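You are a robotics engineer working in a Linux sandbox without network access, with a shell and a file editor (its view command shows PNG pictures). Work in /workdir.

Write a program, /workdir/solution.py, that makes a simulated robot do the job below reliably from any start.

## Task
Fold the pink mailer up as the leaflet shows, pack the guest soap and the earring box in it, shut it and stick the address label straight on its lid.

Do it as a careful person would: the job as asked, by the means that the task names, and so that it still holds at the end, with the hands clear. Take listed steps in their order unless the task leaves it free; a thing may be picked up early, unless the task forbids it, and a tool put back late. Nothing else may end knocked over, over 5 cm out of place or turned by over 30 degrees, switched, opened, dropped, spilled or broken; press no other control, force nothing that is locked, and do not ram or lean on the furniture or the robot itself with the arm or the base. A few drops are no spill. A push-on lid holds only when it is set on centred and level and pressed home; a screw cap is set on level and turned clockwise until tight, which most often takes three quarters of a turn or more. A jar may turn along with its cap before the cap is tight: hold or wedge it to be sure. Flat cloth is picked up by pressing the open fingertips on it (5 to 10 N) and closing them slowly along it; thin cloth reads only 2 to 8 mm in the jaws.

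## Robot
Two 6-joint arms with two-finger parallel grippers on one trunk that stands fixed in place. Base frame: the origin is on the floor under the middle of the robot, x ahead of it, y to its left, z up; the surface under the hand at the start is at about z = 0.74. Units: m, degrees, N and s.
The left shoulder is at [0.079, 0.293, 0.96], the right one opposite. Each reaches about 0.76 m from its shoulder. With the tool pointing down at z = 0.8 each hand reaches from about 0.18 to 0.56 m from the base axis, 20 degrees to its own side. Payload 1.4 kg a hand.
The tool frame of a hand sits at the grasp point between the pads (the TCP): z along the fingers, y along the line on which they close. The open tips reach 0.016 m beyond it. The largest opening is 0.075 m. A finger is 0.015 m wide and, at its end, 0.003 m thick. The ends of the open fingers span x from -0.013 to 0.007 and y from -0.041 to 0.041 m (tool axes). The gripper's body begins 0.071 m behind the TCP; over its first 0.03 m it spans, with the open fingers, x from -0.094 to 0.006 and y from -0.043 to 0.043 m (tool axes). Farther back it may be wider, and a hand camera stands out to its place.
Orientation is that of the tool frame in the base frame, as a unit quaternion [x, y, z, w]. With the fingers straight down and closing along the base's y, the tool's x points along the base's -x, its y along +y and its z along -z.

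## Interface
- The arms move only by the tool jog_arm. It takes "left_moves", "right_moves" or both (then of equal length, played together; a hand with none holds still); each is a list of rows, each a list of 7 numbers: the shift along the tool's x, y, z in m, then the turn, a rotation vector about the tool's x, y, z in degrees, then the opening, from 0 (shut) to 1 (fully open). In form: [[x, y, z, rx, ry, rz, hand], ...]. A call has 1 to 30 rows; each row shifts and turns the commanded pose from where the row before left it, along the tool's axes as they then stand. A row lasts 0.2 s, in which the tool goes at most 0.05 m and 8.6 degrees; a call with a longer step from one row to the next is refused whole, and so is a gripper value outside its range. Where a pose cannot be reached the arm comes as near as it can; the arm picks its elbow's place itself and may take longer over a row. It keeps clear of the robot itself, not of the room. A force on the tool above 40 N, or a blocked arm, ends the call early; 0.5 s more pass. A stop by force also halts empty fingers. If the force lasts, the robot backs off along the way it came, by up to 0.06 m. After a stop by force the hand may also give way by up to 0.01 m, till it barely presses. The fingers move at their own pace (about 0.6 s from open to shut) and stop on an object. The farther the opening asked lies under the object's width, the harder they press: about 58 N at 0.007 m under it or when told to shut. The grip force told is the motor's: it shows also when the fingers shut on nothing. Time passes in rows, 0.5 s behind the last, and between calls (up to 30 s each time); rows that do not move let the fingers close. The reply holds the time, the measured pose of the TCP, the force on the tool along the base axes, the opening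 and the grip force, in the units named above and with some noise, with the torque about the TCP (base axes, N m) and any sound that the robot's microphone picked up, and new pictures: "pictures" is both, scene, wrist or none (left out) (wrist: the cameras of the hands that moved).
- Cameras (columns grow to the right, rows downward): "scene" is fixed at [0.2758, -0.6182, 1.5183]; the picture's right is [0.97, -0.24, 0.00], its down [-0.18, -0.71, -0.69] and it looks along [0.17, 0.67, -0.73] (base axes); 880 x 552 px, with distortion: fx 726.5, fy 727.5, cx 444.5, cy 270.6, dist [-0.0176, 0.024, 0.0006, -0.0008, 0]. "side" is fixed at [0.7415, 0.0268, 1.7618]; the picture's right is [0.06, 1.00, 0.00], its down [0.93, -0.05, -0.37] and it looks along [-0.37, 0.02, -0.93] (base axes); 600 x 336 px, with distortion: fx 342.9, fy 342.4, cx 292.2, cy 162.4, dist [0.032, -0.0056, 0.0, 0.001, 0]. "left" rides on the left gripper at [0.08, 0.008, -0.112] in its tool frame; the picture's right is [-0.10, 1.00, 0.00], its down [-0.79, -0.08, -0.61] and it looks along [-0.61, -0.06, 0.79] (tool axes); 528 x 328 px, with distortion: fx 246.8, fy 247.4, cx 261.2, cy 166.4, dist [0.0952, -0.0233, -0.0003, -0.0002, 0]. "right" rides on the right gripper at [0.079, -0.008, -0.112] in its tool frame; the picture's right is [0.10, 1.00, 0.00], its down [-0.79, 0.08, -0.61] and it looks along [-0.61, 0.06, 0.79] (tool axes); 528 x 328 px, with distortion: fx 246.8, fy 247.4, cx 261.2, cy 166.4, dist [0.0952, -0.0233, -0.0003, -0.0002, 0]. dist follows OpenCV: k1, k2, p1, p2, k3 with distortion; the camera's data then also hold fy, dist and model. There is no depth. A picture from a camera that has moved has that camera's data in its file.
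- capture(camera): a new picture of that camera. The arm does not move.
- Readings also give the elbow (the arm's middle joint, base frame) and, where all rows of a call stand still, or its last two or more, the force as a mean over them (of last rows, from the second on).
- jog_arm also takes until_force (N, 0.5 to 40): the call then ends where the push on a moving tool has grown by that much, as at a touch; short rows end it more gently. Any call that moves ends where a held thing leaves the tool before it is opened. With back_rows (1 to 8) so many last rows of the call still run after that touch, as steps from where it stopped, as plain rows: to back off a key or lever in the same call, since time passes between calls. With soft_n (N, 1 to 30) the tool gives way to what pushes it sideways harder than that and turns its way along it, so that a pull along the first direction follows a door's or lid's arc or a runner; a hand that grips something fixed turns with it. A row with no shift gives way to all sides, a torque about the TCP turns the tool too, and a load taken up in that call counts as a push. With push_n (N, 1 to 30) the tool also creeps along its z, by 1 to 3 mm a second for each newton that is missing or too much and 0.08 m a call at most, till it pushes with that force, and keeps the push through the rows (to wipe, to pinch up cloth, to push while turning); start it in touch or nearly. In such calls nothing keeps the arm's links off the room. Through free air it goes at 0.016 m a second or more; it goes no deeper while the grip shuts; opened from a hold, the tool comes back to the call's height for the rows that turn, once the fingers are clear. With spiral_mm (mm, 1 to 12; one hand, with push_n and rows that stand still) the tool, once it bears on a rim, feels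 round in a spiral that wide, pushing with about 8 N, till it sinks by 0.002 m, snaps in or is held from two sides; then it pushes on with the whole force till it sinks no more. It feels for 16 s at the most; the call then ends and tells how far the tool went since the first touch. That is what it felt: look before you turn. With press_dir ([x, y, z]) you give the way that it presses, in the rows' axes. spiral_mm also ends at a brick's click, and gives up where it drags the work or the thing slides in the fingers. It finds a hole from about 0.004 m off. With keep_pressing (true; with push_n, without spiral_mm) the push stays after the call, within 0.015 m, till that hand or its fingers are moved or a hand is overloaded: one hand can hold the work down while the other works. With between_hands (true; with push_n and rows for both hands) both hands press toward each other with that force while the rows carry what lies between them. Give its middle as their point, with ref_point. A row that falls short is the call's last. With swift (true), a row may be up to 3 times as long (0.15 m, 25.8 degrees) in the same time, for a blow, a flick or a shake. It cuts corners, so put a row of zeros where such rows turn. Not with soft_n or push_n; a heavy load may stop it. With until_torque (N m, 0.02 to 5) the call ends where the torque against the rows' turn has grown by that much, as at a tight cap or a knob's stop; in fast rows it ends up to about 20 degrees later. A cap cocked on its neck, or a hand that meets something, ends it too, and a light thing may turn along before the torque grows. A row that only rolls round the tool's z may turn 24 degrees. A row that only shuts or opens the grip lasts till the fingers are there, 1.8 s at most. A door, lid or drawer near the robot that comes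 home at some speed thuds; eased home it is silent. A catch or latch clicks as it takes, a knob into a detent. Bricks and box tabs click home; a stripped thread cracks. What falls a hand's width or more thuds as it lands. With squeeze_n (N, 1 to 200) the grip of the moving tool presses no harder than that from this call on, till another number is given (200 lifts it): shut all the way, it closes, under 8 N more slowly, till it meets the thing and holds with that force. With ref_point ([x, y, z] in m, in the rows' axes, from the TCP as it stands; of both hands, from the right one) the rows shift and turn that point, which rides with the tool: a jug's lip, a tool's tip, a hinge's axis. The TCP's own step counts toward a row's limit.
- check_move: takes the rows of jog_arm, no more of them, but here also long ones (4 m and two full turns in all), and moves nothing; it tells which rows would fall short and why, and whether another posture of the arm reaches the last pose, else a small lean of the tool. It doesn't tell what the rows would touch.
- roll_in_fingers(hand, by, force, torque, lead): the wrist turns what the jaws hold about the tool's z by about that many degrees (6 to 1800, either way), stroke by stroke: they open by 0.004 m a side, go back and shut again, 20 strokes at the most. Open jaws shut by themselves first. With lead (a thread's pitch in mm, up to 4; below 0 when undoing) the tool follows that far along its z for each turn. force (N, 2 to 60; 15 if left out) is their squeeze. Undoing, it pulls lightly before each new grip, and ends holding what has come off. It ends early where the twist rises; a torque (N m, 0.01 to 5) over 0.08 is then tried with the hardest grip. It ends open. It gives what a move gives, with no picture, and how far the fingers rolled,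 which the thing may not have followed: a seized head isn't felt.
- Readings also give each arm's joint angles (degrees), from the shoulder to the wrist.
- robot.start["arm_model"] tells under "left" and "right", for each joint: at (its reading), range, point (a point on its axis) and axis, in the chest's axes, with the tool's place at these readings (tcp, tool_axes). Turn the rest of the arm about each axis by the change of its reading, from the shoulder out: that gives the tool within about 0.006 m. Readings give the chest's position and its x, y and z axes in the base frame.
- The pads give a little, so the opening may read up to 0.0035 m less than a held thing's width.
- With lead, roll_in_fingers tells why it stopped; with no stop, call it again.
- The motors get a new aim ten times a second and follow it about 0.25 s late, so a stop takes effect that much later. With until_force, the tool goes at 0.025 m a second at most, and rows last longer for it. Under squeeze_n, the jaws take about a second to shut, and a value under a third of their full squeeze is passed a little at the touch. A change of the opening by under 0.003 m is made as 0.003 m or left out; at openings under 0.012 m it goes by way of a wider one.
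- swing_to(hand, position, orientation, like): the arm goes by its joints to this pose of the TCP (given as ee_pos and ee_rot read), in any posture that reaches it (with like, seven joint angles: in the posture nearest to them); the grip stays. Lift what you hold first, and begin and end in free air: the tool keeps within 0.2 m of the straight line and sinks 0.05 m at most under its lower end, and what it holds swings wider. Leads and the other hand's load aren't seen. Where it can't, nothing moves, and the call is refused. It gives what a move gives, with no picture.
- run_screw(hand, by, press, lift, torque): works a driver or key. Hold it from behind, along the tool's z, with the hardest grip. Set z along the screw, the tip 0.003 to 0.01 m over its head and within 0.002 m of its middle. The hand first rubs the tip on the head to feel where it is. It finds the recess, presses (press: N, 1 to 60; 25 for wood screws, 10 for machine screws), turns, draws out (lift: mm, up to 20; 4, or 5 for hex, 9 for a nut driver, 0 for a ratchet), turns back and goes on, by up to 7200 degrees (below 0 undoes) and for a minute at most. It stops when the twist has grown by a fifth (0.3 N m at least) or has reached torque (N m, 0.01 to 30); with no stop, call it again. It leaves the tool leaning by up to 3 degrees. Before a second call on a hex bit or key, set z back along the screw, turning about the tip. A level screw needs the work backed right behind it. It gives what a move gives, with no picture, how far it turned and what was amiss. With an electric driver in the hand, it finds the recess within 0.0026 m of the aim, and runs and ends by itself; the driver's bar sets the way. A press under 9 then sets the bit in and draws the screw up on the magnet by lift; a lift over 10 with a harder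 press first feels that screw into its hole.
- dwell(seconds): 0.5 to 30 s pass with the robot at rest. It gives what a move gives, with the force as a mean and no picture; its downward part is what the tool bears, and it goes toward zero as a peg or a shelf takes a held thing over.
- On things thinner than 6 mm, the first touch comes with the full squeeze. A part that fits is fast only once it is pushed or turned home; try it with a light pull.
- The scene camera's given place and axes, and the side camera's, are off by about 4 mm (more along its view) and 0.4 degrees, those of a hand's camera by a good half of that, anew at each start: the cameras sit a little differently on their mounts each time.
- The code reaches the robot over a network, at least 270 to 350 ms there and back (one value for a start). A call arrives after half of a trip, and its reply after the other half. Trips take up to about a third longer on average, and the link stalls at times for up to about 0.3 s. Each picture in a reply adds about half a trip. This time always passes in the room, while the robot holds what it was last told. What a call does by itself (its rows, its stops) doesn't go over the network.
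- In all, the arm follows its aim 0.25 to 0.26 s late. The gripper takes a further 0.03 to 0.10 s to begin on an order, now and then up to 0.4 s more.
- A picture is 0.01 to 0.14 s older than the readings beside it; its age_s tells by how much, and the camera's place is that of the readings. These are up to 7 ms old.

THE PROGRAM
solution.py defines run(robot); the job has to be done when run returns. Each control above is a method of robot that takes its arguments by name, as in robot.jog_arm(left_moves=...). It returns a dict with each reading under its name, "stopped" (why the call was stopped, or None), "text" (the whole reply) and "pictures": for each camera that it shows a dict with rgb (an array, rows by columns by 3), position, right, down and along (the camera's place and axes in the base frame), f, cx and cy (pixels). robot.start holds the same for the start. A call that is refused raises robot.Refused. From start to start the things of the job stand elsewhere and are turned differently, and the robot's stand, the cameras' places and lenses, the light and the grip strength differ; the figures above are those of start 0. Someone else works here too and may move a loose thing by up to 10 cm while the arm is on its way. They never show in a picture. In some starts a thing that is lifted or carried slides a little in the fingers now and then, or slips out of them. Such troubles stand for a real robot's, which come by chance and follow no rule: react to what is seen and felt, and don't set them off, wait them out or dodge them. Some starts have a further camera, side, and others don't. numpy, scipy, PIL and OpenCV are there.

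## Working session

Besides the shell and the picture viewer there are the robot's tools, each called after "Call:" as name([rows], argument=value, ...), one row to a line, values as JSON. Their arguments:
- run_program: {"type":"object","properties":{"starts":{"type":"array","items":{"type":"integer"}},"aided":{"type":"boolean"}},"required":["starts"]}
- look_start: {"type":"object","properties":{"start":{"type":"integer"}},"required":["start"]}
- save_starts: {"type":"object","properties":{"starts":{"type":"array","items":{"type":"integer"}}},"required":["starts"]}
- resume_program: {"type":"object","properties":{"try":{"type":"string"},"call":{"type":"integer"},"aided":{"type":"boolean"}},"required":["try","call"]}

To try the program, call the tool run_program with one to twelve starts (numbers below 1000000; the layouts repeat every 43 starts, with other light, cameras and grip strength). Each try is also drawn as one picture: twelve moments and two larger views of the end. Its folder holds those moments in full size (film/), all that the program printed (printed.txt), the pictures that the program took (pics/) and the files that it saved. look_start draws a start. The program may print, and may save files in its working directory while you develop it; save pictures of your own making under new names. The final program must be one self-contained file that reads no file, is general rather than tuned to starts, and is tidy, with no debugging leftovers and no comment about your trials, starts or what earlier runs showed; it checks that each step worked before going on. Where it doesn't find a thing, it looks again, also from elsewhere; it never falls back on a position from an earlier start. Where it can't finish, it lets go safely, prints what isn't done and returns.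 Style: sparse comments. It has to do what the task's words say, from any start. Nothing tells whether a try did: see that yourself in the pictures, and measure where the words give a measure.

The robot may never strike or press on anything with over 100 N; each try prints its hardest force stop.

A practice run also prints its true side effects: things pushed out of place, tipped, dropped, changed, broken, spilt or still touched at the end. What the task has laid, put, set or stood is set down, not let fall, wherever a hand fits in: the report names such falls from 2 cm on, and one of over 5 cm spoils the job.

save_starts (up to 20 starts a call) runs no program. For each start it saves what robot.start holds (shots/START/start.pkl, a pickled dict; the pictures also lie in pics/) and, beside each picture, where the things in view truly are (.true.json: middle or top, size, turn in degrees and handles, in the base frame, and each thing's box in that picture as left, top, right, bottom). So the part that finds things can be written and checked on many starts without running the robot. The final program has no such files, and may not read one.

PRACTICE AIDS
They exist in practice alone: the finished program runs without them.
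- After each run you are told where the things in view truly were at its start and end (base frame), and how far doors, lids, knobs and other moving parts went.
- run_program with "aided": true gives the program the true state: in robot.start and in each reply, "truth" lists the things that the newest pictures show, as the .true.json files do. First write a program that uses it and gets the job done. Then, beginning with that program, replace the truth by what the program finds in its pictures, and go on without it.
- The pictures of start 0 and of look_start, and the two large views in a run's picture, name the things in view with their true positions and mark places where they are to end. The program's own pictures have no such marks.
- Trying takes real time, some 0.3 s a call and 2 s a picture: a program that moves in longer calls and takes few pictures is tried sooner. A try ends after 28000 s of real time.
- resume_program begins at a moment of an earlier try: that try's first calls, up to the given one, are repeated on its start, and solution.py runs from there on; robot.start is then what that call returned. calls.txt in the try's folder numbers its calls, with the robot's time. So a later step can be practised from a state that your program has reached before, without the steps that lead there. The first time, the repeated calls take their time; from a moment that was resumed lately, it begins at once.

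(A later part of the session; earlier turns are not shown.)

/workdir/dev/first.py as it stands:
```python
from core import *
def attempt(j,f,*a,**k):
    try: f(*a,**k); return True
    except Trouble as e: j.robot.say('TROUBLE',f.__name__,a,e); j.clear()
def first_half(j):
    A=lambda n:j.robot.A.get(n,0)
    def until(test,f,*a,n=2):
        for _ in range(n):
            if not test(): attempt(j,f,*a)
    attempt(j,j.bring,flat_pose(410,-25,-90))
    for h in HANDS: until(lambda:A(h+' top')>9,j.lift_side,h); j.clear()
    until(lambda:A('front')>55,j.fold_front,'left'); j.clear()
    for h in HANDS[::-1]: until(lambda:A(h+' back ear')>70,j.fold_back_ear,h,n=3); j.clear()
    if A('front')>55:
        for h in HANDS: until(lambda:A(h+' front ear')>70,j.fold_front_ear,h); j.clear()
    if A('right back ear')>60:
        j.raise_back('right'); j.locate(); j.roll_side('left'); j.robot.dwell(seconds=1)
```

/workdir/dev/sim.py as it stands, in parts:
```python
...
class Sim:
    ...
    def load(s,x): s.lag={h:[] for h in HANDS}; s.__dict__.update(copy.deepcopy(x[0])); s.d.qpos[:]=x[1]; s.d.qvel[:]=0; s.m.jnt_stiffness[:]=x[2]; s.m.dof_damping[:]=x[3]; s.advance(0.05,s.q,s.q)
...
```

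```bash
cd /workdir; cat dev/sim.py; cat dev/local.py; cat dev/lo.sh; cat dev/dry.py; cat dev/show.py; cat dev/pics.py
```

```text
"dev only: rough local stand-in (own MuJoCo model) for trying motions quickly"
import sys; sys.path.insert(0,'/workdir/dev')
from core import *
import mujoco, common, copy
LONG={'front':'front wall','back':'back wall','lid':'lid','tuck':'tuck flap'}
for h in HANDS:
    for a,b in (('front ear','front ear'),('back ear','back ear'),('lid wing','wing'),('outer wall','wall'),('wall top','top'),('inner wall','inner')): LONG[f'{h} {b}']=f'{h} {a}'
S=lambda v:' '.join(f'{x:.7g}' for x in np.ravel(v))
quat=lambda R:Rotation.from_matrix(R).as_quat()[[3,0,1,2]]
KPM=0.0065; SAT=float(__import__('os').environ.get('SAT',12))
K=vec(270,400,300,17,14,9); PHI=vec(.05,.2,.1,.6,.6,.7)
def prism(shape,z0,z1): return np.array([(x,y,z) for x,y in shape for z in (z0,z1)])/1000
class Sim:
    class Refused(Exception): pass
    links=0
    def trace(s,names,calls):
        for n in names: print(n,' '.join(f'{np.degrees(q[s.hq[s.names.index(n)]]):.0f}' for c,t,q in s.frames if c in calls))
    clearance=staticmethod(lambda *a:(999,))
    def __init__(s,start=20,M=None,seed=0,err=0.0,keep=0.55,mu=1.3,mucard=0.35,tc=0.006,errors=None,things=None,angles=None,impratio=10,noslip=0,low=0,spin=0.01,pics=False):
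        st,TR=common.load(start); s.rng=rng=np.random.default_rng(seed); s.st=st; s.keep=keep; s.pics=pics
        class R: start=st
        rig=Rig(R); s.arms=rig.arms; s.aim=dict(rig.aim); s.q={h:s.arms[h].solve(s.aim[h],rig.joints(h)) for h in HANDS}
        s.err=errors or {h:rng.normal(size=6)*err*vec(.4,.3,.3,1,1,1) for h in HANDS}
        t=TR['pink mailer']; M=flat_pose(1000*t['centre'][0],1000*t['centre'][1],t['yaw']) if M is None else M
        A=[];W=[];ACT=[]
        def mesh(n,V): A.append(f'<mesh name="{n}" vertex="{S(V)}"/>'); return f'type="mesh" mesh="{n}"'
        def panel(name,origin):
            par,pt,ax,shape=PANELS[name]; o=np.zeros(2) if par is None else np.array(pt,float); sh=np.array(shape,float)
            area=cv2.contourArea(sh.astype(np.float32))*1e-6; n=name.replace(' ','_')
            if par is None: x=f'<body name="base" pos="{S(at(M,(0,0,1.5))/1000)}" quat="{S(quat(M[:3,:3]))}"><freejoint/>'
            else:
                d=(sh-o)@np.cross(Z,ax)[:2]; L=np.ptp(sh[abs(d)<.01]@ax[:2]); k=KPM*L*(0.5 if 'inner' in name or 'top' in name else 1)
                x=f'<body name="{n}" pos="{S(np.r_[o-origin,0]/1000)}"><joint name="{n}" axis="{S(ax)}" range="{low} 172" stiffness="{k}" damping="{k*0.01}" armature="2e-5" solreflimit="0.004 1"/>'
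            x+=f'<geom name="{n}" {mesh(n,prism(sh-o,-1.5,1.5))} mass="{area*0.45}" friction="{mucard}" rgba=".9 .6 .7 1" contype="1" conaffinity="7"/>'
            return x+''.join(panel(c,o) for c in PANELS if PANELS[c][0]==name)+'</body>'
        W.append(panel('base',np.zeros(2)))
        s.things=things or {n:flat_pose(1000*TR[n]['centre'][0],1000*TR[n]['centre'][1],TR[n]['yaw']) for n in ('guest soap','earring box')}
        for n,size,m,c in (('guest soap',(35,22.5,9),.06,'.9 .8 .3 1'),('earring box',(25,25,9),.02,'.2 .6 .6 1')):
            T=s.things[n]; W.append(f'<body name="{n}" pos="{S(at(T,(0,0,9))/1000)}" quat="{S(quat(T[:3,:3]))}"><freejoint/><geom name="{n}" type="box" size="{S(vec(*size)/1000)}" mass="{m}" friction="0.5" rgba="{c}" contype="1" conaffinity="7"/></body>')
        for h in HANDS:
            arm=s.arms[h]; x='';last=np.zeros(3); P=arm.points
            for i in range(6):
                x+=f'<body gravcomp="1" pos="{S((P[i]-last)/1000)}"><joint name="{h}{i}" axis="{S(arm.axes[i])}" ref="{arm.home[i]}" armature="{(.2,.2,.1,.01,.005,.003)[i]}" damping="{K[i]*0.08}" frictionloss="{K[i]*np.radians(PHI[i])}" solreffriction="0.004 1" solimpfriction="0.99 0.999 0.001"/><inertial pos="0 0 0" mass="{(.5,1,1,.6,.4,.3)[i]}" diaginertia=".001 .001 .001"/>'; last=P[i]
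                if 1<=i<5: x+=f'<geom name="{h} link{i}" type="capsule" fromto="0 0 0 {S((P[i+1]-P[i])/1000)}" size="0.036" class="arm" group="1"/>'
                ACT.append(f'<position joint="{h}{i}" kp="{K[i]}"/>')
            x+=f'<body name="{h}" gravcomp="1" pos="{S((arm.tool[:3,3]-last)/1000)}" quat="{S(quat(arm.tool[:3,:3]))}"><inertial pos="-.04 0 -.1" mass=".5" diaginertia=".001 .001 .001"/>'
            x+=f'<geom name="{h} palm" type="box" pos="-.044 0 -.086" size=".05 .043 .015" class="arm"/><geom name="{h} motor" type="cylinder" pos="-.043 0 -.134" size=".033 .033" class="arm"/><geom name="{h} cam" type="box" pos=".088 0 -.126" size=".014 .02 .012" class="arm"/><geom name="{h} stalk" type="capsule" fromto="0 0 -.125 .075 0 -.128" size=".007" class="arm"/>'
            for k,sg in enumerate((1,-1)):
                x+=f'<body gravcomp="1"><joint name="{h}f{k}" type="slide" axis="0 {sg} 0" range="0 0.0375" armature="0.3" damping="100"/><inertial pos="0 0 -.03" mass=".05" diaginertia="1e-4 1e-4 1e-4"/>'
                for m,secs in enumerate((((16,-6,5.5,3),(11,-10,7,3.4),(0,-18,7,4.6),(-10,-24.5,7.5,6.4)),((-10,-24.5,7.5,6.4),(-71,-65,8,28)))):
                    V=[(xx,sg*y,z) for z,a,b,t in secs for xx in (a,b) for y in (0,t)]
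                    x+=f'<geom name="{h} finger{k}{m}" {mesh(f"{h}{k}{m}",np.array(V)/1000)} class="arm"/>'
                x+='</body>'; ACT.append(f'<position joint="{h}f{k}" kp="16000" forcerange="-58 58"/>')
            W.append(x+'</body>'*7)
        EQ=''.join(f'<joint joint1="{h}f0" joint2="{h}f1" solref="0.004 1"/>' for h in HANDS)
        xml=f'''<mujoco><option timestep="0.001" integrator="implicitfast" cone="elliptic" impratio="{impratio}" noslip_iterations="{noslip}"><flag multiccd="enable"/></option>
<default><geom solref="{tc} 1" solimp="0.95 0.99 0.001"/><default class="arm"><geom contype="2" conaffinity="0" condim="4" friction="{mu} {spin}" rgba=".25 .25 .28 1" mass="0"/></default></default>
<asset>{''.join(A)}</asset><worldbody><geom name="table" type="plane" pos="0 0 .74" size="2 2 1" friction="0.35" contype="4" conaffinity="3" rgba=".8 .65 .4 1"/>{''.join(W)}</worldbody><equality>{EQ}</equality><actuator>{''.join(ACT)}</actuator></mujoco>'''
        s.m=m=mujoco.MjModel.from_xml_string(xml); s.d=d=mujoco.MjData(m)
        s.names=[n for n in PANELS if n!='base']; s.hq=np.array([m.joint(n.replace(' ','_')).qposadr[0] for n in s.names]); s.hj=np.array([m.joint(n.replace(' ','_')).id for n in s.names]); s.rest=np.zeros(len(s.names))
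        s.jq={h:np.array([m.joint(f'{h}{i}').qposadr[0] for i in range(6)]) for h in HANDS}; s.fq={h:m.joint(h+'f0').qposadr[0] for h in HANDS}
        s.lag={h:[] for h in HANDS}; s.gap={h:75. for h in HANDS}; s.gaim=dict(s.gap); s.squeeze={h:58 for h in HANDS}; s.latched=set(); s.sounds=[]; s.frames=[]; s.film=None; s.hits={}; s.peak=0
        for h in HANDS: d.qpos[s.jq[h]]=np.radians(s.q[h]+s.err[h]); d.qpos[s.fq[h]:s.fq[h]+2]=.0375
        for n,a in (angles or {}).items(): i=s.names.index(n); s.rest[i]=a; d.qpos[s.hq[i]]=np.radians(a)
        s.advance(0.3,s.q,s.q); s.start={**st,**s.reply()}; s.start['pictures']={}
    def advance(s,dur,q0,q1):
        m,d=s.m,s.d; n=int(round(dur/0.01))
        for i in range(n):
            for k,h in enumerate(HANDS):
                s.lag[h].append(q0[h]+(q1[h]-q0[h])*(i+1)/n); s.lag[h]=s.lag[h][-12:]; d.ctrl[8*k:8*k+6]=np.radians(s.lag[h][0]+s.err[h]); s.gap[h]+=np.clip(s.gaim[h]-s.gap[h],-1.25,1.25); d.ctrl[8*k+6:8*k+8]=(s.gap[h]-(3 if s.gaim[h]==0 else 0))/2000
            a=np.degrees(d.qpos[s.hq]); m.qpos_spring[s.hq]=np.radians(a-SAT*np.tanh((a-s.rest)/SAT)); mujoco.mj_step(m,d,10); a=np.degrees(d.qpos[s.hq])
            free=np.array([n.split()[0] not in s.latched or n.split()[-1] not in('wall','top','inner') for n in s.names]) if s.latched else True
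            s.rest=np.where(free,np.minimum(np.maximum(s.rest,np.where(a>9,s.keep*(a-9),-99)),a+9),s.rest)
            if i%5==0:
                for h in HANDS:
                    I=[s.names.index(f'{h} {x}') for x in('wall','top','inner')]
                    if h not in s.latched and a[I[0]]>80 and a[I].sum()>255:
                        x=at(panel_poses(dict(zip(s.names,a)))[h+' inner'],(SIDE[h]*221,0,1.5))
                        if abs(x[0])>85 and x[2]<6: s.latched.add(h); s.rest[I]=90; m.jnt_stiffness[s.hj[I]]*=60; m.dof_damping[m.jnt_dofadr[s.hj[I]]]*=10; s.sounds.append('click')
                for c in d.contact[:d.ncon] if s.film is not None else ():
                    a,b=sorted((m.geom(c.geom1).name,m.geom(c.geom2).name),key=lambda n:' ' not in n or not n.startswith(HANDS))
                    if a.startswith(HANDS) and ' ' in a: s.hits[(a.rstrip('01') if 'link' in a else a[:-1] if 'finger' in a else a,b)]=1
        if s.film is not None: s.frames.append((len(s.film),d.time,d.qpos.copy()))
    def force(s,h):
        m,d=s.m,s.d; F=np.zeros(3); f=np.zeros(6)
        for i,c in enumerate(d.contact[:d.ncon]):
            for g,sg in ((c.geom1,-1),(c.geom2,1)):
                if m.geom(g).name.startswith(h+' '): mujoco.mj_contactForce(m,d,i,f); F+=sg*c.frame.reshape(3,3).T@f[:3]
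        return F
    def body(s,n): b=s.d.body(n); return pose(b.xpos*1000,b.xmat.reshape(3,3))
    def mailer(s): return s.body('base')@pose((0,0,-1.5))
    def angles(s): return dict(zip(s.names,np.degrees(s.d.qpos[s.hq])))
    def reply(s,stopped=None):
        r=dict(clock=s.d.time,stopped=stopped,pictures={},text='')
        for h in HANDS:
            q=np.degrees(s.d.qpos[s.jq[h]])-s.err[h]; T=s.arms[h].forward(q)
            r.update({h+'_ee_pos':T[:3,3]/1000,h+'_ee_rot':Rotation.from_matrix(T[:3,:3]).as_quat(),h+'_joint angles':np.insert(q,2,0),h+'_contact_force':s.force(h),h+'_moment':np.zeros(3),h+'_width':2*s.d.qpos[s.fq[h]]})
        info=lambda n,T:dict(name=n,centre=T[:3,3]/1000,yaw=yaw_of(T),tilt=int(np.degrees(np.arccos(min(1,T[2,2])))))
        r['truth']=[info('pink mailer',s.body('base'))]+[info(n,s.body(n)) for n in s.things]+[dict(name='pink mailer '+LONG[n],now=a) for n,a in s.angles().items()]
        if s.sounds: r['sound']=' '.join(s.sounds); s.sounds=[]
        if s.hits: r['hits']=' '.join(sorted(f"{a[0]}.{a.split()[1].replace('finger','f')}>{''.join(w[0] for w in b.split('_')).upper() if '_' in b else b[:5]}" for a,b in s.hits)); s.hits={}
        return r
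    def jog_arm(s,left_moves=None,right_moves=None,pictures='none',squeeze_n=None):
        rows={h:v for h,v in zip(HANDS,(left_moves,right_moves)) if v}; n=len(next(iter(rows.values()))); assert 0<n<=30
        if s.film is not None: s.film.append(n)
        for h in rows:
            if squeeze_n: k=8*HANDS.index(h); s.m.actuator_forcerange[k+6:k+8]=vec(-1,1)*min(squeeze_n,58)
        s.advance(0.2,s.q,s.q); short=None; near=(999,)
        for i in range(n):
            q=dict(s.q)
            for h,v in rows.items():
                row=np.array(v[i]); assert np.linalg.norm(row[:3])<=0.05 and np.linalg.norm(row[3:6])<=8.6,row
                s.aim[h]=s.aim[h]@nudge(row[:6]*[1000,1000,1000,1,1,1]); s.gaim[h]=row[6]*75
                try: q[h]=s.arms[h].joints_for(s.aim[h],q[h],-0.3)
                except Unreachable: short=f'{h} row {i+1}'
            s.advance(0.2,s.q,q); s.q=q; near=min(near,s.clearance(s.arms,q,s.gap)+(i,)); s.peak=max(s.peak,*(np.linalg.norm(s.force(h)) for h in rows))
        s.advance(0.45,s.q,s.q); r=s.reply(); s.advance(0.2,s.q,s.q)
        if short: r['out of reach']=short
        if s.peak>38: r['hits']=r.get('hits','')+f' FORCE {s.peak:.0f}'
        if near[0]<32: r['hits']=r.get('hits','')+f' NEAR {near}'
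        s.peak=0
        return r
    def swing_to(s,**k): return s.reply()
    def dwell(s,seconds): s.advance(seconds,s.q,s.q); return s.reply()
    def save(s): return copy.deepcopy({k:getattr(s,k) for k in('aim','q','rest','gap','gaim','latched')}),s.d.qpos.copy(),s.m.jnt_stiffness.copy(),s.m.dof_damping.copy()
    def load(s,x): s.lag={h:[] for h in HANDS}; s.__dict__.update(copy.deepcopy(x[0])); s.d.qpos[:]=x[1]; s.d.qvel[:]=0; s.m.jnt_stiffness[:]=x[2]; s.m.dof_damping[:]=x[3]; s.advance(0.05,s.q,s.q)
    def rays(s,eye,V):
        n=len(V); g=np.zeros(n,np.int32); t=np.zeros(n); N=np.zeros(3*n)
        mujoco.mj_multiRay(s.m,s.d,eye/1000,V.ravel(),np.array([1,s.links,0,0,0,0],np.uint8),1,-1,g,t,N,n,10.); N=N.reshape(-1,3)
        return g,t,s.m.geom_rgba[g,:3]*(0.62+0.38*N@unit((-.3,.45,.8)))[:,None]*(g>=0)[:,None]
    def shot(s,M,target,frm,span=260,w=300,hh=225,dist=900):
        eye=at(M,np.array(target)+dist*unit(frm)); z=unit(at(M,target)-eye); x=unit(np.cross(z,Z)); y=np.cross(z,x)
        u,v=np.meshgrid(np.arange(w)-w/2,np.arange(hh)-hh/2); V=z+(u[...,None]*x+v[...,None]*y)*span/w/dist
        g,t,c=s.rays(eye,V.reshape(-1,3)); im=(c.reshape(hh,w,3)*255).astype(np.uint8); g=g.reshape(hh,w)
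        im[:-1,:-1][(g[:-1,:-1]!=g[1:,:-1])|(g[:-1,:-1]!=g[:-1,1:])]//=2
        return im
    def sheet(s,M,calls,target,frm,count=15,span=260,name='out/a.png'):
        F=[f for f in s.frames if f[0] in calls]; F=[F[i] for i in sorted(set(np.linspace(0,len(F)-1,count).round().astype(int)))]; keep=s.d.qpos.copy(); ims=[]
        for c,t,q in F:
            s.d.qpos[:]=q; mujoco.mj_kinematics(s.m,s.d); im=s.shot(M,target,frm,span); cv2.putText(im,f'{c} {t:.1f}',(4,14),0,.45,(255,255,0),1); ims.append(im)
        s.d.qpos[:]=keep; mujoco.mj_forward(s.m,s.d); W=5 if len(ims)>12 else 4; ims+=[ims[0]*0]*(-len(ims)%W)
        common.save('/workdir/'+name,np.vstack([np.hstack(ims[i:i+W]) for i in range(0,len(ims),W)]))
"run job scripts in the stand-in; perception is replaced by the truth plus noise"
import sys; sys.path.insert(0,'/workdir/dev')
from harness import *
from sim import Sim
from job import *
os.makedirs('/tmp/dry',exist_ok=True); os.chdir('/tmp/dry')
Sim.clearance=staticmethod(clearance)
class Local(Job):
    lifted=Aided.lifted
    noise=0
    def locate(j,*a,**k):
        s=j.robot.rb; M=s.mailer(); n=s.rng.normal(size=3)*j.noise*[1,1,.4]; j.M=flat_pose(M[0,3]+n[0],M[1,3]+n[1],yaw_of(M)+n[2]); j.angles=s.angles()
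def make(x=390,y=0,yaw=-90,quiet=False,noise=0,**kw):
    kw.setdefault('things',{'guest soap':flat_pose(420,330,20),'earring box':flat_pose(330,350,50)})
    s=Sim(20,M=flat_pose(x,y,yaw),**kw); p=Proxy(s); j=Local(p); p.job=j; j.noise=noise; j.locate(); p.snap=lambda:None
    if not quiet: p.f=sys.stdout; s.film=[]
    return s,j
def angles(s): return {short(n):round(v) for n,v in s.angles().items() if abs(v)>1.5}
python3 $1 > /tmp/o.txt 2>&1; cp /tmp/o.txt /workdir/runs/zz/log.txt; python3 /workdir/dev/show.py zz "${2:-.}" | sed -E 's/([lr])\.f[01]>/\1>/g; s/([lr]>[A-Za-z]+) (([lr]>[A-Za-z]+ )*)\1 /\1 \2/g; s/([lr]>[A-Za-z]+) (([lr]>[A-Za-z]+ )*)\1 /\1 \2/g; s/!! hits://'
import sys,os; sys.path.insert(0,'/workdir/dev'); sys.path.insert(0,'/workdir')
import solution, harness
for n in sys.argv[1:]:
    os.makedirs(f'/tmp/d_start{n}',exist_ok=True); os.chdir(f'/tmp/d_start{n}')
    f=harness.Fake(int(n),getattr(solution,'RES',None)); solution.run(f); print(n,'calls',f.n,'sim time',round(f.r['clock']))
"show.py RUN [regex]: log lines with only the angles that changed"
import sys,glob,re
for d in sorted(glob.glob(f'/workdir/runs/{sys.argv[1]}*')):
    print('==',d.split('/')[-1]); last={}; cur={}
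    for l in open(d+'/log.txt'):
        l=l.rstrip(); cur.update(re.findall(r' ([A-Za-z]{1,3})=(-?\d+)',l))
        if re.match(r'\d+ \d+s',l):
            ch={k:v for k,v in sorted(cur.items()) if abs(int(v)-int(last.get(k,0)))>1}
            l=re.sub(r' [A-Za-z]{1,3}=-?\d+','',l); l=re.sub(r'(-?\d+\.\d?)(?=[ \]])',lambda m:str(round(float(m.group(1)))),l); l=re.sub(r' +\]',']',re.sub(r'\[ +','[',re.sub(' +',' ',l)))
            l=re.sub(r'[lr]\[-?2[01]\d -?\d+ 1[34]\d\] F\[[^\]]*\] w7[45] ','',l)+' '+' '.join(f'{k}={v}' for k,v in ch.items())
            if len(sys.argv)<3 or re.search(sys.argv[2],l) or 'STOP' in l or '!!' in l: print(l[:230]); last.update(ch)
        elif len(sys.argv)<3 or not l.startswith('  ') or re.search(sys.argv[2],l): print(l[:230])
"pics.py RUN n:cam n:cam ... [s=scale] [w=cols]"
import sys,pickle,numpy as np,cv2
L={e['n']:e for e in pickle.load(open(f'/workdir/runs/{sys.argv[1]}/log.pkl','rb'))}; o=dict(a.split('=') for a in sys.argv[2:] if '=' in a); sc=float(o.get('s',1)); ims=[]
for a in sys.argv[2:]:
    if '=' in a: continue
    n,c=a.split(':'); c={'l':'left','r':'right','s':'scene','d':'side'}[c]; p=L[int(n)]['pictures'].get(c)
    im=np.zeros((328,528,3),np.uint8) if p is None else np.ascontiguousarray(p['rgb']); im=cv2.resize(im,(int(528*sc),int(328*sc)),interpolation=cv2.INTER_CUBIC if sc>1 else cv2.INTER_AREA); cv2.putText(im,a,(4,14),0,.5,(255,255,0),1); ims.append(im)
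W=int(o.get('w',3)); ims+=[ims[0]*0]*(-len(ims)%W); cv2.imwrite('/workdir/out/a.png',np.vstack([np.hstack(ims[i:i+W]) for i in range(0,len(ims),W)])[...,::-1])
```

View /workdir/out/leaf.png

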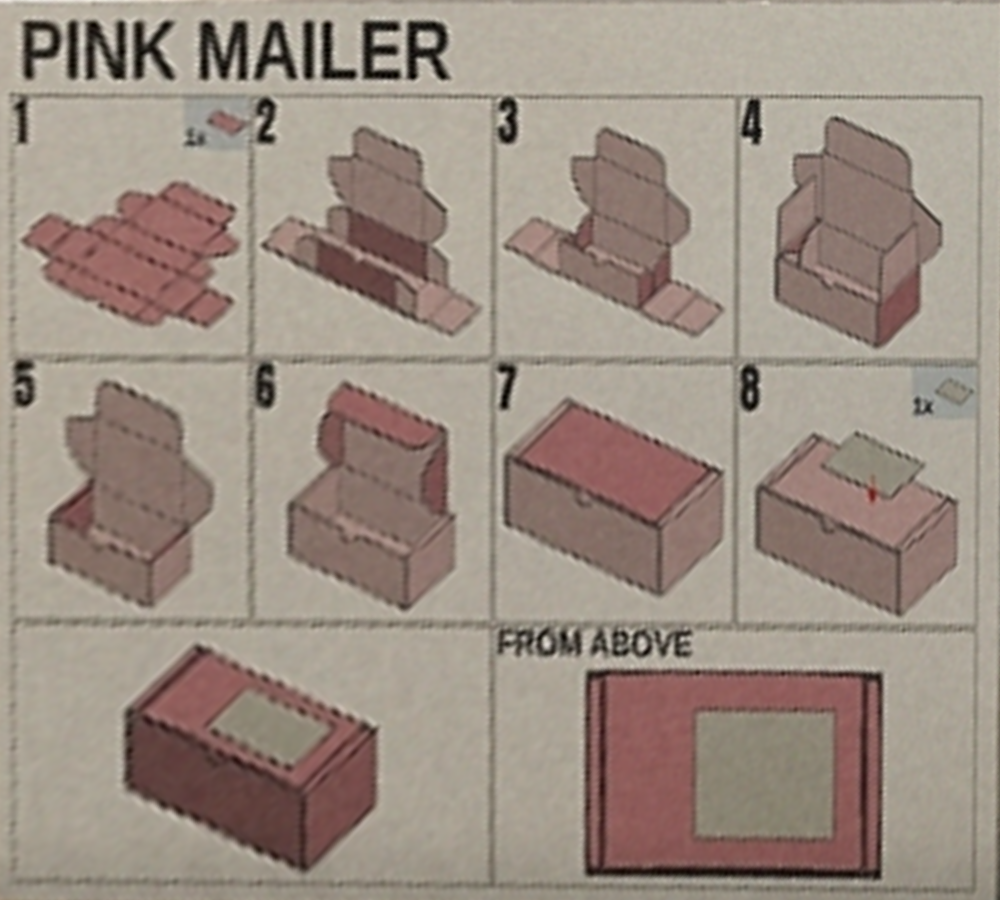

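```bash
cd /workdir; ls runs | tr '\n' ' '; python dev/show.py 028 | cut -c1-200 | head -90; python dev/show.py 040 | cut -c1-200
```

```text
004_start20 005_start1 006_start20 006_start4 007_start20 008_start20 009_start20 010_start20 011_start20 012_start20 013_start20 014_start20 015_start20 016_start20 017_start20 018_start106 018_start149 018_start192 018_start20 018_start235 018_start63 019_start0 019_start18 019_start20 019_start38 019_start61 019_start63 020_start18 020_start20 020_start38 020_start63 021_start18 021_start20 021_start61 021_start63 022_start13 022_start18 022_start20 022_start33 022_start38 023_start18 023_start20 023_start33 023_start38 024_start18 024_start20 024_start33 024_start38 025_start13 025_start18 025_start20 025_start4 026_start18 027_start18 028_start20 028_start33 028_start38 028_start4 029_start106 029_start149 029_start192 029_start20 029_start235 029_start63 030_start20 030_start33 030_start38 030_start4 031_start4 032_start4 033_start4 034_start4 035_start4 036_start4 037_start4 038_start4 039_start4 040_start4 zz == 028_start20
1 2s calibrate:139 l[-173 -29 173] F[-2 -4 1] w75 r[165 -53 172] F[3 -4 -1] w75 M(5,5,-0) 
2 6s calibrate:139 l[-173 51 112] F[-1 -4 1] w75 r[180 26 113] F[0 -1 2] w75 M(4,-0,-1) 
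3 10s calibrate:139 l[-132 -100 109] F[0 4 0] w75 r[112 -122 107] F[0 4 -1] w75 M(3,3,-1) 
4 14s calibrate:139 l[-177 -7 99] F[0 1 1] w75 r[171 -38 99] F[0 0 2] w75 M(5,-0,-1) 
5 17s script:15 r[3 -24 134] F[-3 -9 -2] w75 M(-323,-30,-23) 
6 23s script:16 r[1 -56 72] F[-3 -2 3] w26 M(-323,-30,-23) 
7 25s script:17 r[0 -18 78] F[-2 -3 2] w26 M(-323,-30,-23) 
8 28s script:18 r[0 -18 79] F[0 -6 4] w0 M(-323,-30,-23) label(0,0,78,-0,t0) 
9 30s script:19 r[2 -20 80] F[4 9 -7] w0 M(-323,-30,-23) label(-0,-1,78,-1,t0) 
10 32s script:19 r[2 -28 82] F[0 12 -10] w0 M(-323,-30,-23) label(-1,-9,79,-1,t0) 
11 35s script:19 r[1 -45 84] F[1 9 -15] w0 M(-323,-30,-23) label(-2,-26,80,-2,t0) 
12 38s script:19 r[0 -49 102] F[3 7 -18] w0 M(-323,-30,-23) label(-2,-31,95,-2,t9) 
13 42s script:21 r[22 -6 89] F[3 -19 12] w0 M(-131,42,-27) soap(35,305,10,87,t0) box(-349,174,10,-31,t0) label(46,11,89,-43,t11) 
14 44s script:22 r[19 -2 83] F[4 -21 15] w0 M(-135,46,-26) box(-356,176,10,-30,t0) label(45,15,85,-45,t7) 
15 47s script:22 r[18 2 79] F[2 -20 16] w0 M(-138,50,-25) box(-359,177,10,-29,t0) label(45,18,83,-47,t5) 
16 49s script:22 r[18 5 77] F[2 -23 16] w0 M(-139,51,-24) soap(35,305,10,86,t0) box(-362,177,10,-28,t0) label(44,20,81,-48,t3) 
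17 52s script:23 l[-29 20 5] F[-5 -1 11] w0 M(-140,52,-24) box(-363,177,10,-28,t0) label(43,21,81,-48,t3) 
18 54s script:24 r[1 -17 16] F[0 0 -1] w10 M(-140,52,-24) label(47,19,80,-50,t2) 
19 56s script:25 r[1 -28 14] F[-1 2 -3] w10 M(-140,52,-24) 
20 59s script:25 r[0 -51 14] F[-1 1 -3] w10 M(-140,52,-24) 
21 61s script:25 r[2 -78 12] F[-1 2 3] w10 M(-140,52,-24) 
22 63s script:26 r[71 -76 73] F[-1 0 -4] w10 M(-140,52,-24) 
23 66s script:27 l[-22 22 66] F[0 -1 -2] w0 M(-140,52,-24) 
24 69s script:28 l[0 -27 5] F[-1 -1 15] w0 M(-140,52,-24) 
25 71s clear:178 l[4 -25 108] F[1 0 -2] w0 M(-140,52,-24) 
26 72s clear:178 r[69 -70 115] F[1 -1 -3] w10 M(-140,52,-24) 
27 76s clear:179 l[-176 121 140] F[0 0 -2] w75 r[119 -169 141] F[-1 -5 -1] w75 M(-140,52,-24) 
28 76s script:29 M(-140,52,-24) 
wall 399
== 028_start33
1 2s calibrate:139 l[-150 -92 170] F[0 -6 -1] w75 r[175 12 170] F[4 -5 -1] w75 M(8,-1,0) 
2 5s calibrate:139 l[-180 -18 112] F[0 -2 0] w75 r[156 93 111] F[0 -2 1] w75 M(4,-3,0) 
3 10s calibrate:139 l[-83 -144 108] F[1 4 0] w75 r[150 -68 108] F[-3 4 0] w75 M(3,-5,-0) 
4 14s calibrate:139 l[-159 -74 101] F[-1 0 1] w75 r[172 32 100] F[1 -1 1] w75 M(6,-6,-0) 
5 17s script:15 r[3 -24 133] F[-3 -2 0] w75 M(-427,103,-27) 
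6 22s script:16 r[34 -52 76] F[0 -1 3] w26 M(-427,103,-27) 
7 24s script:17 r[14 -20 72] F[5 0 -3] w26 M(-427,103,-27) 
8 27s script:18 r[14 -18 77] F[3 0 1] w0 M(-427,103,-27) label(-2,-9,84,1,t65) 
9 29s script:19 r[15 -20 83] F[-2 0 -2] w0 M(-427,103,-27) label(-3,-6,89,1,t53) 
10 31s script:19 r[15 -27 94] F[1 1 -4] w0 M(-427,103,-27) label(-3,-13,100,1,t53) 
11 34s script:19 r[15 -35 115] F[1 0 -2] w0 M(-427,103,-27) label(-2,-22,121,1,t53) 
12 36s script:19 r[15 -36 145] F[1 1 -2] w0 M(-427,103,-27) label(-2,-22,151,1,t53) 
13 40s script:21 r[15 -23 57] F[0 -2 4] w0 M(1,-4,-33) label(-2,-8,59,3,t46) 
14 43s script:22 r[15 -21 33] F[0 0 3] w0 M(1,-4,-33) label(-2,-8,35,3,t46) 
15 45s script:22 r[15 -21 21] F[0 -1 4] w0 M(-0,-5,-33) label(-1,-9,28,3,t43) 
16 47s script:22 r[14 -19 12] F[1 -2 5] w0 M(-1,-4,-33) label(-2,-6,22,3,t37) 
17 51s script:23 l[-29 19 5] F[-1 -1 12] w0 M(-1,-4,-33) label(-2,-7,22,2,t36) 
18 53s script:24 r[15 -19 13] F[-1 1 -5] w10 M(-1,-4,-33) label(-0,-5,11,8,t6) 
19 55s script:25 r[21 -29 11] F[-1 1 -2] w10 M(-1,-4,-33) label(1,-9,9,9,t0) 
20 57s script:25 r[33 -49 11] F[0 1 -3] w10 M(-1,-4,-33) label(2,-10,4,9,t0) 
21 60s script:25 r[47 -72 12] F[-1 0 4] w10 M(-1,-4,-33) 
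22 62s script:26 r[118 -70 74] F[-1 0 -5] w10 M(-1,-4,-33) 
23 64s script:27 l[-24 22 63] F[-1 -1 -2] w0 M(-1,-4,-33) 
24 67s script:28 l[2 -29 6] F[-1 -2 15] w0 M(-1,-4,-33) 
25 69s clear:178 l[6 -28 110] F[0 0 -3] w0 M(-1,-4,-33) 
26 70s clear:178 r[120 -67 112] F[-1 2 -3] w10 M(-1,-4,-33) 
27 75s clear:179 r[188 -87 142] F[1 -6 -1] w75 M(-1,-4,-33) 
28 75s script:29 M(-1,-4,-33) 
wall 388
== 028_start38
1 2s calibrate:139 l[-154 -79 172] F[-1 -4 -1] w75 r[174 1 168] F[-3 4 1] w75 M(4,-9,0) 
2 5s calibrate:139 l[-182 -7 109] F[1 6 1] w75 r[162 80 110] F[1 -2 2] w75 M(-2,2,0) 
3 10s calibrate:139 l[-93 -137 108] F[0 5 -1] w75 r[145 -79 109] F[-1 3 0] w75 M(-3,6,0) 
4 13s calibrate:139 l[-166 -63 100] F[-1 0 2] w75 r[176 20 98] F[0 1 1] w75 M(-0,4,-0) 
5 18s script:15 r[2 -25 134] F[-1 -4 0] w75 M(-320,-132,0) 
6 22s script:16 r[13 -56 71] F[-1 1 3] w26 M(-320,-132,0) 
7 24s script:17 r[3 -20 77] F[0 -3 2] w26 M(-320,-132,0) 
8 27s script:18 r[3 -19 81] F[3 -13 10] w0 M(-320,-132,0) label(-0,1,81,0,t0) 
9 29s script:19 r[5 -20 82] F[0 11 -8] w0 M(-320,-132,0) label(-0,0,81,0,t0) 
10 31s script:19 r[7 -31 84] F[-1 9 -13] w0 M(-320,-132,0) label(3,-12,82,-1,t0) 
11 34s script:19 r[9 -53 88] F[1 7 -17] w0 M(-320,-132,0) label(5,-34,84,-1,t1) 
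12 36s script:19 r[10 -57 113] F[1 2 -16] w0 M(-320,-132,0) label(7,-39,103,-1,t13) 
13 40s script:21 r[33 -4 98] F[5 -2 -3] w0 M(-79,72,-44) box(-262,116,9,46,t0) label(71,7,95,-72,t30) STOP row 14 (right hand): the force on the tool passed its limit at 6 
Traceback (most recent call last):
  File "/workdir/dev/harness.py", line 89, in runjob
    try: script(j)
         ~~~~~~^^^
  File "solution.py", line 21, in script
    st=Stroke(j,'right',R).arrive(p+Z*60,130); j.run(st,pictures='both')
                                               ~~~~~^^^^^^^^^^^^^^^^^^^^
  File "/workdir/dev/job.py", line 152, in run
    return self.play(paths, gaps, **options)
           ~~~~~~~~~^^^^^^^^^^^^^^^^^^^^^^^^
  File "/workdir/dev/core.py", line 536, in play
    raise Blocked(why)
core.Blocked: stopped in row 14 (right hand): the force on the tool passed its limit at 60 N (the readings are from after the stop); the commanded pose is now the measured one

wall 181
== 028_start4
== 040_start4
18 46s script:21 r[16 -17 78] F[-4 0 0] w2 M(-285,-154,-1) 
    1 [ 7. 57. -1.] 59.4
19 48s script:21 r[18 -15 81] F[-1 -2 0] w0 M(-285,-154,-1) label(0,-6,87,2,t49) 
    2 [ 2. 10.  8.] 59.1
20 49s script:21 r[26 -18 75] F[0 -1 3] w0 M(-285,-154,-1) label(10,-14,81,1,t68) 
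    3 [-2. -3. -3.] 59.9
21 51s script:21 r[24 -19 73] F[-1 0 3] w0 M(-285,-154,-1) label(7,-13,79,2,t62) 
    4 [-11.  -8.  -2.] 60.4
22 52s script:21 r[23 -18 74] F[0 0 3] w0 M(-285,-154,-1) label(6,-11,80,2,t58) 
    5 [-8. -9. -1.] 60.5
23 54s script:21 r[19 -19 74] F[0 -1 2] w0 M(-285,-154,-1) label(3,-8,79,2,t47) 
    6 [-7. -7. -2.] 60.0
24 55s script:21 r[16 -18 74] F[-1 0 1] w0 M(-285,-154,-1) label(-1,-5,78,3,t36) 
    7 [-9. -6. -6.] 59.8
25 57s script:21 r[14 -18 75] F[-1 0 3] w0 M(-285,-154,-1) label(-1,-8,82,3,t47) 
    8 [ -8. -11.  -5.] 60.4
26 59s script:23 l[-452 -214 99] F[1 1 0] w75 r[14 -18 76] F[1 0 2] w0 M(-285,-154,-1) label(-2,-6,81,3,t39) 
wall 57
```

```bash
cd /workdir; for r in 038 034; do cut -c1-170 runs/${r}_start4/log.txt | sed -E 's/M\([^)]*\)//; s/ +/ /g'; done; cat runs/038_start4/solution.py | tail -22
```

```text
9 30s go:11 r[ -0.8 -43.3 79.3] F[ 0 1 -4] w24.1 F=0 LBE=0 LFE=-0 LI=-0 LT=-0 LW=-0 RBE=0 RI=-0 RT=-0 RW=-0
 out [-7. -8. 3.]
10 33s go:11 r[ 11.6 -15.3 81.6] F[-1 -2 2] w24.1 label(0,-0,77,-0,t0) F=0 LBE=0 LFE=-0 LI=-0 LT=-0 LW=-0 RBE=0 RI=-0 RT=-0 RWg=0
 in [11. 3. -5.]
11 34s go:11 r[ 12.8 -16.9 77.9] F[0 0 3] w24.1 label(0,-0,75,-0,t0) F=0 LBE=0 LFE=-0 LI=-0 LT=-0 LW=-0 RBE=0 RI=-0 RT=-0 RWg=0
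 adjust [ 2. -1. -9.]
12 36s go:11 r[ 12.9 -17.2 76.9] F[ 0 -2 2] w0.2 label(-0,1,80,-0,t0) F=0 LBE=0 LFE=-0 LI=-0 LT=-0 LW=-0 RBE=0 RI=-0 RT=-0 RWg=0
 two tabs [-3. -5. 2.]
13 38s go:11 r[ 11.8 -17. 78.6] F[ 0 3 -5] w0.2 F=0 LBE=0 LFE=-0 LI=-0 LT=-0 LW=-0 RBE=0 RI=-0 RT=-0 RWg=0
 pull [-14. -18. -20.]
14 40s go:11 r[ 14.7 -16.7 77.1] F[-1 0 0] w0.4 label(-0,1,81,-0,t0) F=0 LBE=0 LFE=-0 LI=-0 LT=-0 LW=-0 RBE=0 RI=-0 RT=-0 RWg=0
 roll -8 [-8. 64. 16.]
15 42s go:11 r[ 14.9 -16.4 77.8] F[-1 -2 0] w0.7 label(-0,1,82,-0,t0) F=0 LBE=0 LFE=-0 LI=-0 LT=-0 LW=-0 RBE=0 RI=-0 RT=-0 RWg=0
 roll -12 [ 7. 86. 32.]
16 43s go:11 r[ 15.2 -16.6 78.2] F[-3 0 0] w1.1 label(-0,1,83,-0,t0) F=0 LBE=0 LFE=-0 LI=-0 LT=-0 LW=-0 RBE=0 RI=-0 RT=-0 RWg=0
 roll -15 [ 4. 78. 14.]
17 45s go:11 r[ 15.5 -16.7 78.4] F[-2 -2 0] w1.5 F=0 LBE=0 LFE=-0 LI=-0 LT=-0 LW=-0 RBE=0 RI=-0 RT=-0 RWg=0
 roll -18 [ 4. 78. 3.]
18 47s go:11 r[ 14.2 -18. 73.4] F[-1 1 2] w0.2 label(-2,-12,82,4,t58) F=0 LBE=0 LFE=-0 LI=-0 LT=-0 LW=-0 RBE=0 RI=-0 RT=-0 RWg=0
 home [-5. -8. -5.]
released
wall 96
9 29s go:11 r[ 4.7 -18.7 78.2] F[-9 2 0] w0.1 F=0 LBE=0 LFE=-0 LI=-0 LT=-0 LW=-0 RBE=0 RI=-0 RT=-0 RWg=0
 side 10 [ 6. 6. 20.]
10 31s go:11 r[ -5.3 -21.2 78.8] F[ 7 -1 1] w0.1 F=0 LBE=0 LFE=-0 LI=-0 LT=-0 LW=-0 RBE=0 RI=-0 RT=-0 RWg=0
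 side -10 [ 3. -20. -44.]
11 33s go:11 r[ -0.1 -19.7 78.1] F[-1 -5 5] w0.1 F=0 LBE=0 LFE=-0 LI=-0 LT=-0 LW=-0 RBE=0 RI=-0 RT=-0 RWg=0
 yaw 12 [ -6. 31. -79.]
12 35s go:11 r[ -3.8 -20.8 78.2] F[ 4 -5 0] w0.1 label(-4,-2,80,-3,t0) feeder(-2,48,37,-3,t0) F=0 LBE=0 LFE=-0 LI=-0 LT=-0 LW=-0 RBE=0 RI=-0 RT=-0 RWg=0
 yaw -12 [ 10. -30. 71.]
13 37s go:11 r[ -4.6 -19.7 78.3] F[-2 -1 3] w0.6 feeder(-2,48,38,-3,t0) F=0 LBE=0 LFE=-0 LI=-0 LT=-0 LW=-0 RBE=0 RI=-0 RT=-0 RWg=0
 roll 10 [ -13. -120. -1.]
14 39s go:11 r[ -4.9 -19.7 78.3] F[-2 -1 5] w1.0 F=0 LBE=0 LFE=-0 LI=-0 LT=-0 LW=-0 RBE=0 RI=-0 RT=-0 RWg=0
 roll 14 [ -10. -139. 4.]
15 41s go:11 r[ -4.6 -19.5 78.9] F[-2 -3 5] w2.1 label(-3,-2,80,-3,t1) feeder(-1,48,38,-3,t1) F=0 LBE=0 LFE=-0 LI=-0 LT=-0 LW=-0 RBE=0 RI=-0 RT=-0 RWg=0
 roll 18 [ -11. -155. 6.]
16 43s go:11 r[ -2.1 -19.4 79.5] F[-1 1 -4] w0.1 label(3,-0,81,-6,t3) feeder(-2,48,37,-3,t0) F=0 LBE=0 LFE=-0 LI=-0 LT=-0 LW=-0 RBE=0 RI=-0 RT=-0 RWg=0
 home [7. 8. 6.]
17 45s go:11 r[ -2.5 -20.1 76. ] F[-1 -1 2] w20.4 label(-1,-5,80,-4,t18) F=0 LBE=0 LFE=-0 LI=-0 LT=-0 LW=-0 RBE=0 RI=-0 RT=-0 RWg=0
 open 14 [-1. -8. -3.]
released
wall 90
RES=('030_start4',8)
class J(Aided,Job): pass
class Done(Exception): pass
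def script(j):
    st=j.here('right'); p0,R=st.p,st.R
    def go(s,tag,**k):
        try: j.run(s.wait(1),pictures='wrist',**k)
        except Blocked as e: pass
        j.robot.say('   ',tag,np.round(100*j.M[:3,:3].T@np.array(j.reply['right_moment'])))
        t=j.robot.O['address label']; f=j.robot.O.get('label feeder')
        if f and (abs(t['tilt']-f['tilt'])>4 or abs(np.linalg.norm(np.subtract(t['centre'],f['centre'])[:2])-0.05)>0.005 and f['tilt']<3): raise Done
    try:
        go(st.to(gap=24).by(vec(0,-22,8)),'out'); p0=p0+X*13+Y*3
        go(st.to(p0-Y*25).wait(1).to(p0,step=8),'in')
        go(st.to(p0+0.6*(p0-st.reached())),'adjust')
        go(st.to(gap=0).wait(1),'two tabs'); p0=st.p
        go(st.to(force=Z*8-Y*6),'pull')
        for s in (-1,1):
            for a in (8,12,15,18): go(st.to(p0,rot(Y*a*s)@R,force=-X*s*4),f'roll {a*s}')
            go(st.to(p0,R),'home')
    except Done: j.robot.say('released')
def run(robot): runjob(robot,J,script,RES)
```

```bash
cd /workdir; python dev/pics.py 038_start4 12:r 13:r 15:r 17:r 18:r 19:r w=3; python - <<'E'
import pickle
L=pickle.load(open('/workdir/runs/038_start4/log.pkl','rb'))
print([ (e['n'],list(e['pictures'])) for e in L])
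print(L[-1]['text'][:1500])
E
```

```text
[(8, ['right']), (9, ['right']), (10, ['right']), (11, ['right']), (12, ['right']), (13, ['right']), (14, ['right']), (15, ['right']), (16, ['right']), (17, ['right']), (18, ['right'])]
clock: 46.9
left_ee_pos: [0.4397, 0.2346, 0.8486]
left_ee_rot: [0.663, 0.71, 0.155, 0.182]
left_contact_force: [0.4, -0.6, 0.3]
left_mean force: [0.49, -0.48, -0.59]
left_moment: [-0.02, 0.02, 0.01]
left_width: 0.075
left_grasp_force: 0.1
left_joint angles: [19.1, 14.8, 0.0, 125.7, 12.8, 97.5, -68.7]
left_elbow: [0.143, 0.2711, 1.2148]
right_ee_pos: [0.5127, -0.2601, 0.813]
right_ee_rot: [0.663, 0.524, 0.32, 0.428]
right_contact_force: [0.8, 1.0, 1.6]
right_mean force: [0.28, 0.75, 2.43]
right_moment: [-0.06, 0.07, -0.05]
right_width: 0.0002
right_grasp_force: 60.0
right_joint angles: [6.8, 38.5, 0.0, 144.2, -65.6, 109.5, 98.2]
right_elbow: [0.243, -0.2779, 1.1672]
right joints allow a turn about the tool's z of: [10.0, -220.0]
chest position: [0.0002, 0.0, 0.96]
chest axes: [[1.0, 0.0, 0.0], [0.0, 1.0, 0.0], [0.0, 0.0, 1.0]]Traceback (most recent call last):
  File "/workdir/dev/pics.py", line 6, in <module>
    n,c=a.split(':'); c={'l':'left','r':'right','s':'scene','d':'side'}[c]; p=L[int(n)]['pictures'].get(c)
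                                                                              ~^^^^^^^^
KeyError: 19
```

```bash
cd /workdir; for r in 030_start4 030_start33 030_start20 030_start38; do echo == $r; sed -n '8,32p' runs/$r/log.txt | sed -E 's/ [A-Za-z]{1,3}=-?[0-9]+//g; s/M\([^)]*\)//; s/ +/ /g; s/go:[0-9]+|script:[0-9]+//' | tr '\n' '|' | sed -E 's/\| roll/ roll/g' | tr '|' '\n' | cut -c1-150 | head -14; done
```

```text
== 030_start4
8 27s  r[ -0.7 -19.7 78.1] F[ 2 -6 2] w0.1 label(0,-0,80,-0,t0)
9 29s  r[ -1.2 -20.3 78.8] F[2 2 0] w0.1  roll 4 [ 3. 64. 30.]
10 30s  r[ -1.2 -20.2 79.1] F[ 1 5 -3] w0.2  roll 7 [ 0. 95. 8.]
11 32s  r[ -1.1 -20.3 79.3] F[-1 5 -3] w0.4 feeder(0,49,38,-0,t0) roll 10 [ 2. 116. -7.]
12 34s  r[ -2.8 -20.3 81. ] F[-1 3 -7] w0.6 label(-2,-0,81,-0,t2) feeder(-1,50,39,-0,t2) roll 13 [ -3. 127. -26.]
13 36s  r[ -5.3 -20.6 82.5] F[-1 3 -5] w0.9 label(-5,-0,83,-0,t4) feeder(-2,50,41,-0,t3) roll 16 [-13. 126. -11.]
14 37s  r[ -6.8 -20. 83.9] F[ 0 -3 -2] w1.1 label(-7,0,84,-0,t6) feeder(-4,49,43,-0,t6) roll 19 [ 0. 132. -20.]
15 39s  r[ -8. -19.6 85.7] F[ 1 -4 -2] w1.3 label(-10,-0,85,-0,t7) feeder(-5,50,45,-0,t7) roll 22 [ -2. 128. -8.]
16 40s  r[-10.1 -19.3 87.3] F[ 1 -6 -1] w1.6 label(-12,0,86,-0,t9) feeder(-6,50,47,-0,t9) roll 25 [ 13. 133. -13.]
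17 42s  r[-11.2 -18.6 88.5] F[ 1 -6 0] w1.5 label(-14,1,87,1,t11) feeder(-7,51,48,1,t11) roll 28 [ 4. 138. -18.]
18 44s  r[ 8.1 -25.6 80.7] F[-1 7 -9] w0.1 label(9,-6,81,2,t0) feeder(7,44,37,2,t0)
19 46s  r[ 11. -47.8 83.3] F[ 0 3 -14] w0.1 label(12,-30,82,2,t0) feeder(9,20,38,2,t0)
 yaw -45
20 51s  r[32.8 -2.8 86.8] F[ 1 -24 18] w0.2 box(-255,141,9,-52,t0) label(75,6,88,-76,t16) feeder(121,3,53,-76,t16)
== 030_start33
8 27s  r[ -7.3 -21.4 79.7] F[-3 -1 0] w0.3 label(-0,0,80,0,t0)
9 29s  r[ -8.3 -21.9 79.9] F[ 7 2 -6] w0.3 label(-1,-1,80,-1,t0) feeder(-0,50,38,-1,t0) roll 4 [-2. 82. 23.]
10 30s  r[ -9.8 -22.2 81.6] F[ 6 3 -9] w0.3 label(-3,-1,82,-1,t2) feeder(-1,49,39,-1,t2) roll 7 [-3. 93. 8.]
11 32s  r[-12.1 -22.6 83.5] F[ 3 2 -8] w0.3 label(-6,-1,84,-1,t4) feeder(-2,49,42,-1,t4) roll 10 [-2. 95. 23.]
12 33s  r[-13.5 -22.7 85.1] F[ 4 4 -9] w0.3 label(-8,-1,86,-1,t5) feeder(-3,49,43,-1,t5) roll 13 [ -3. 109. -20.]
13 35s  r[-15.9 -22.7 86.5] F[ 1 3 -9] w0.3 label(-11,-0,88,-1,t8) feeder(-5,49,45,-1,t7) roll 16 [ -1. 109. -5.]
14 36s  r[-18.3 -23.6 88.4] F[ 3 4 -11] w0.3 label(-14,-1,90,-1,t10) feeder(-6,49,47,-1,t10) roll 19 [-14. 115. 17.]
15 38s  r[-19.6 -23.9 89.8] F[ 2 4 -9] w0.3 label(-15,-2,91,0,t12) feeder(-6,49,49,0,t12) roll 22 [-15. 122. 11.]
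16 40s  r[-21.2 -24.8 91.2] F[ 2 4 -8] w0.3 label(-18,-2,93,0,t15) feeder(-7,47,51,0,t15) roll 25 [-17. 117. 17.]
17 41s  r[-22.1 -25.9 92.5] F[ 2 4 -10] w0.3 label(-20,-4,95,1,t17) feeder(-8,47,54,1,t17) roll 28 [-19. 117. 20.]
18 44s  r[ 1. -24.1 83.2] F[-2 3 -7] w0.3 label(7,-3,82,2,t1) feeder(7,48,39,2,t1)
19 46s  r[ 0.7 -36.5 99.5] F[ 6 2 -14] w0.3 label(6,-15,95,3,t7) feeder(6,30,47,3,t7)
 yaw -30
20 51s  r[ 2.2 -10.3 80.3] F[ 9 -14 15] w0.3 soap(-247,290,9,-138,t0) box(-376,142,9,138,t0) label(18,17,81,-7,t2) feeder(24,66,39,-7,t2)
== 030_start20
8 28s  r[ -0.8 -19.8 76.3] F[-1 -2 3] w0.0 label(-0,-0,78,-0,t0)
9 30s  r[ -1.5 -19.6 76.1] F[-4 -7 5] w0.0  roll 4 [ 0. -47. -24.]
10 31s  r[ -1.3 -19.7 76.4] F[-4 -5 1] w0.0  roll 7 [ 4. -78. -19.]
11 33s  r[ -1.3 -19.5 76.3] F[-4 -7 2] w0.2  roll 10 [ 1. -114. -30.]
12 34s  r[ -1.2 -19.7 76.1] F[-4 -7 4] w0.6 feeder(-0,50,38,-0,t0) roll 13 [ -7. -128. -27.]
13 36s  r[ -0.8 -19.6 76.7] F[-2 -6 2] w1.1 label(1,0,79,-0,t1) feeder(1,50,39,-0,t1) roll 16 [ -4. -133. 5.]
14 38s  r[ 1.1 -19.3 78.9] F[-1 -5 2] w1.1 label(4,0,80,-0,t3) feeder(2,50,41,-0,t3) roll 19 [ 2. -140. 12.]
15 39s  r[ -1.9 -19.3 79.6] F[-2 -3 3] w0.0 label(4,-5,87,-2,t52) feeder(1,50,37,-0,t0) roll 22 [ 7. -10. -3.]
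16 42s  r[ 0.1 -19.8 97.1] F[ 2 2 -3] w0.0 label(4,-2,90,-2,t23)
17 44s  r[ 0.5 -28.9 122.4] F[ 1 2 -3] w0.0 label(2,-10,116,-2,t23)
 yaw -30
18 47s  r[ -2.1 -21.3 47.1] F[ 0 -1 3] w0.0 label(-0,-4,34,-2,t29)
19 49s  r[ -2.6 -20.5 31.3] F[-2 -2 2] w0.0 label(1,-3,18,-2,t27)
20 51s  r[ -3. -20.2 19.5] F[ 0 -1 3] w0.0 label(1,-2,12,-2,t12)
== 030_start38
8 27s  r[ -6. -21.2 79.4] F[ 0 -2 1] w0.3 label(-0,1,80,-0,t0)
9 28s  r[ -3.9 -21.4 79. ] F[-2 -6 4] w0.3  roll 4 [ -7. -75. -31.]
10 30s  r[ -3.8 -21.5 78.9] F[-1 -4 4] w0.3  roll 7 [ -15. -103. -7.]
11 32s  r[ -2.8 -22. 79.7] F[-1 -5 4] w0.3 label(1,0,80,-0,t1) feeder(1,51,38,-0,t1) roll 10 [ -17. -131. -1.]
12 33s  r[ -0.6 -21.9 81.7] F[ 1 -5 2] w0.7 label(4,1,82,-0,t3) feeder(2,50,40,-0,t3) roll 13 [ -6. -134. 17.]
13 35s  r[ -1.4 -20.9 90. ] F[ 0 -1 3] w0.3 label(3,2,88,-2,t17) feeder(0,49,37,-0,t0) roll 16 [-6. -5. -2.]
14 37s  r[ -6.4 -20.4 102.8] F[ 1 1 -4] w0.3 label(1,1,102,-2,t7)
15 39s  r[ -4. -31.6 126.5] F[ 0 3 -3] w0.3 label(1,-10,126,-2,t6)
 yaw -30
16 42s  r[ -5.6 -23.2 46.5] F[ 0 -2 3] w0.3 label(6,0,46,-3,t3)
17 44s  r[ -5.5 -23.4 30.5] F[ 1 -1 4] w0.3 label(6,0,29,-2,t3)
18 46s  r[ -6.8 -22.5 19.1] F[ 0 -2 3] w0.3 label(4,2,18,-2,t3)
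19 48s  r[ -5.1 -19.2 15.9] F[-1 -2 8] w0.3 label(6,5,15,-2,t5)
20 51s  l[-27.4 20.4 5.1] F[-3 -1 12] w0.0 r[ -4.2 -18.5 15.6] F[1 0 4] w0.3 label(7,6,14,-2,t18)
```

```bash
cd /workdir; python dev/pics.py 038_start4 9:r 12:r 15:r 17:r 18:r w=3 s=0.9
```

```text
(no output)
```

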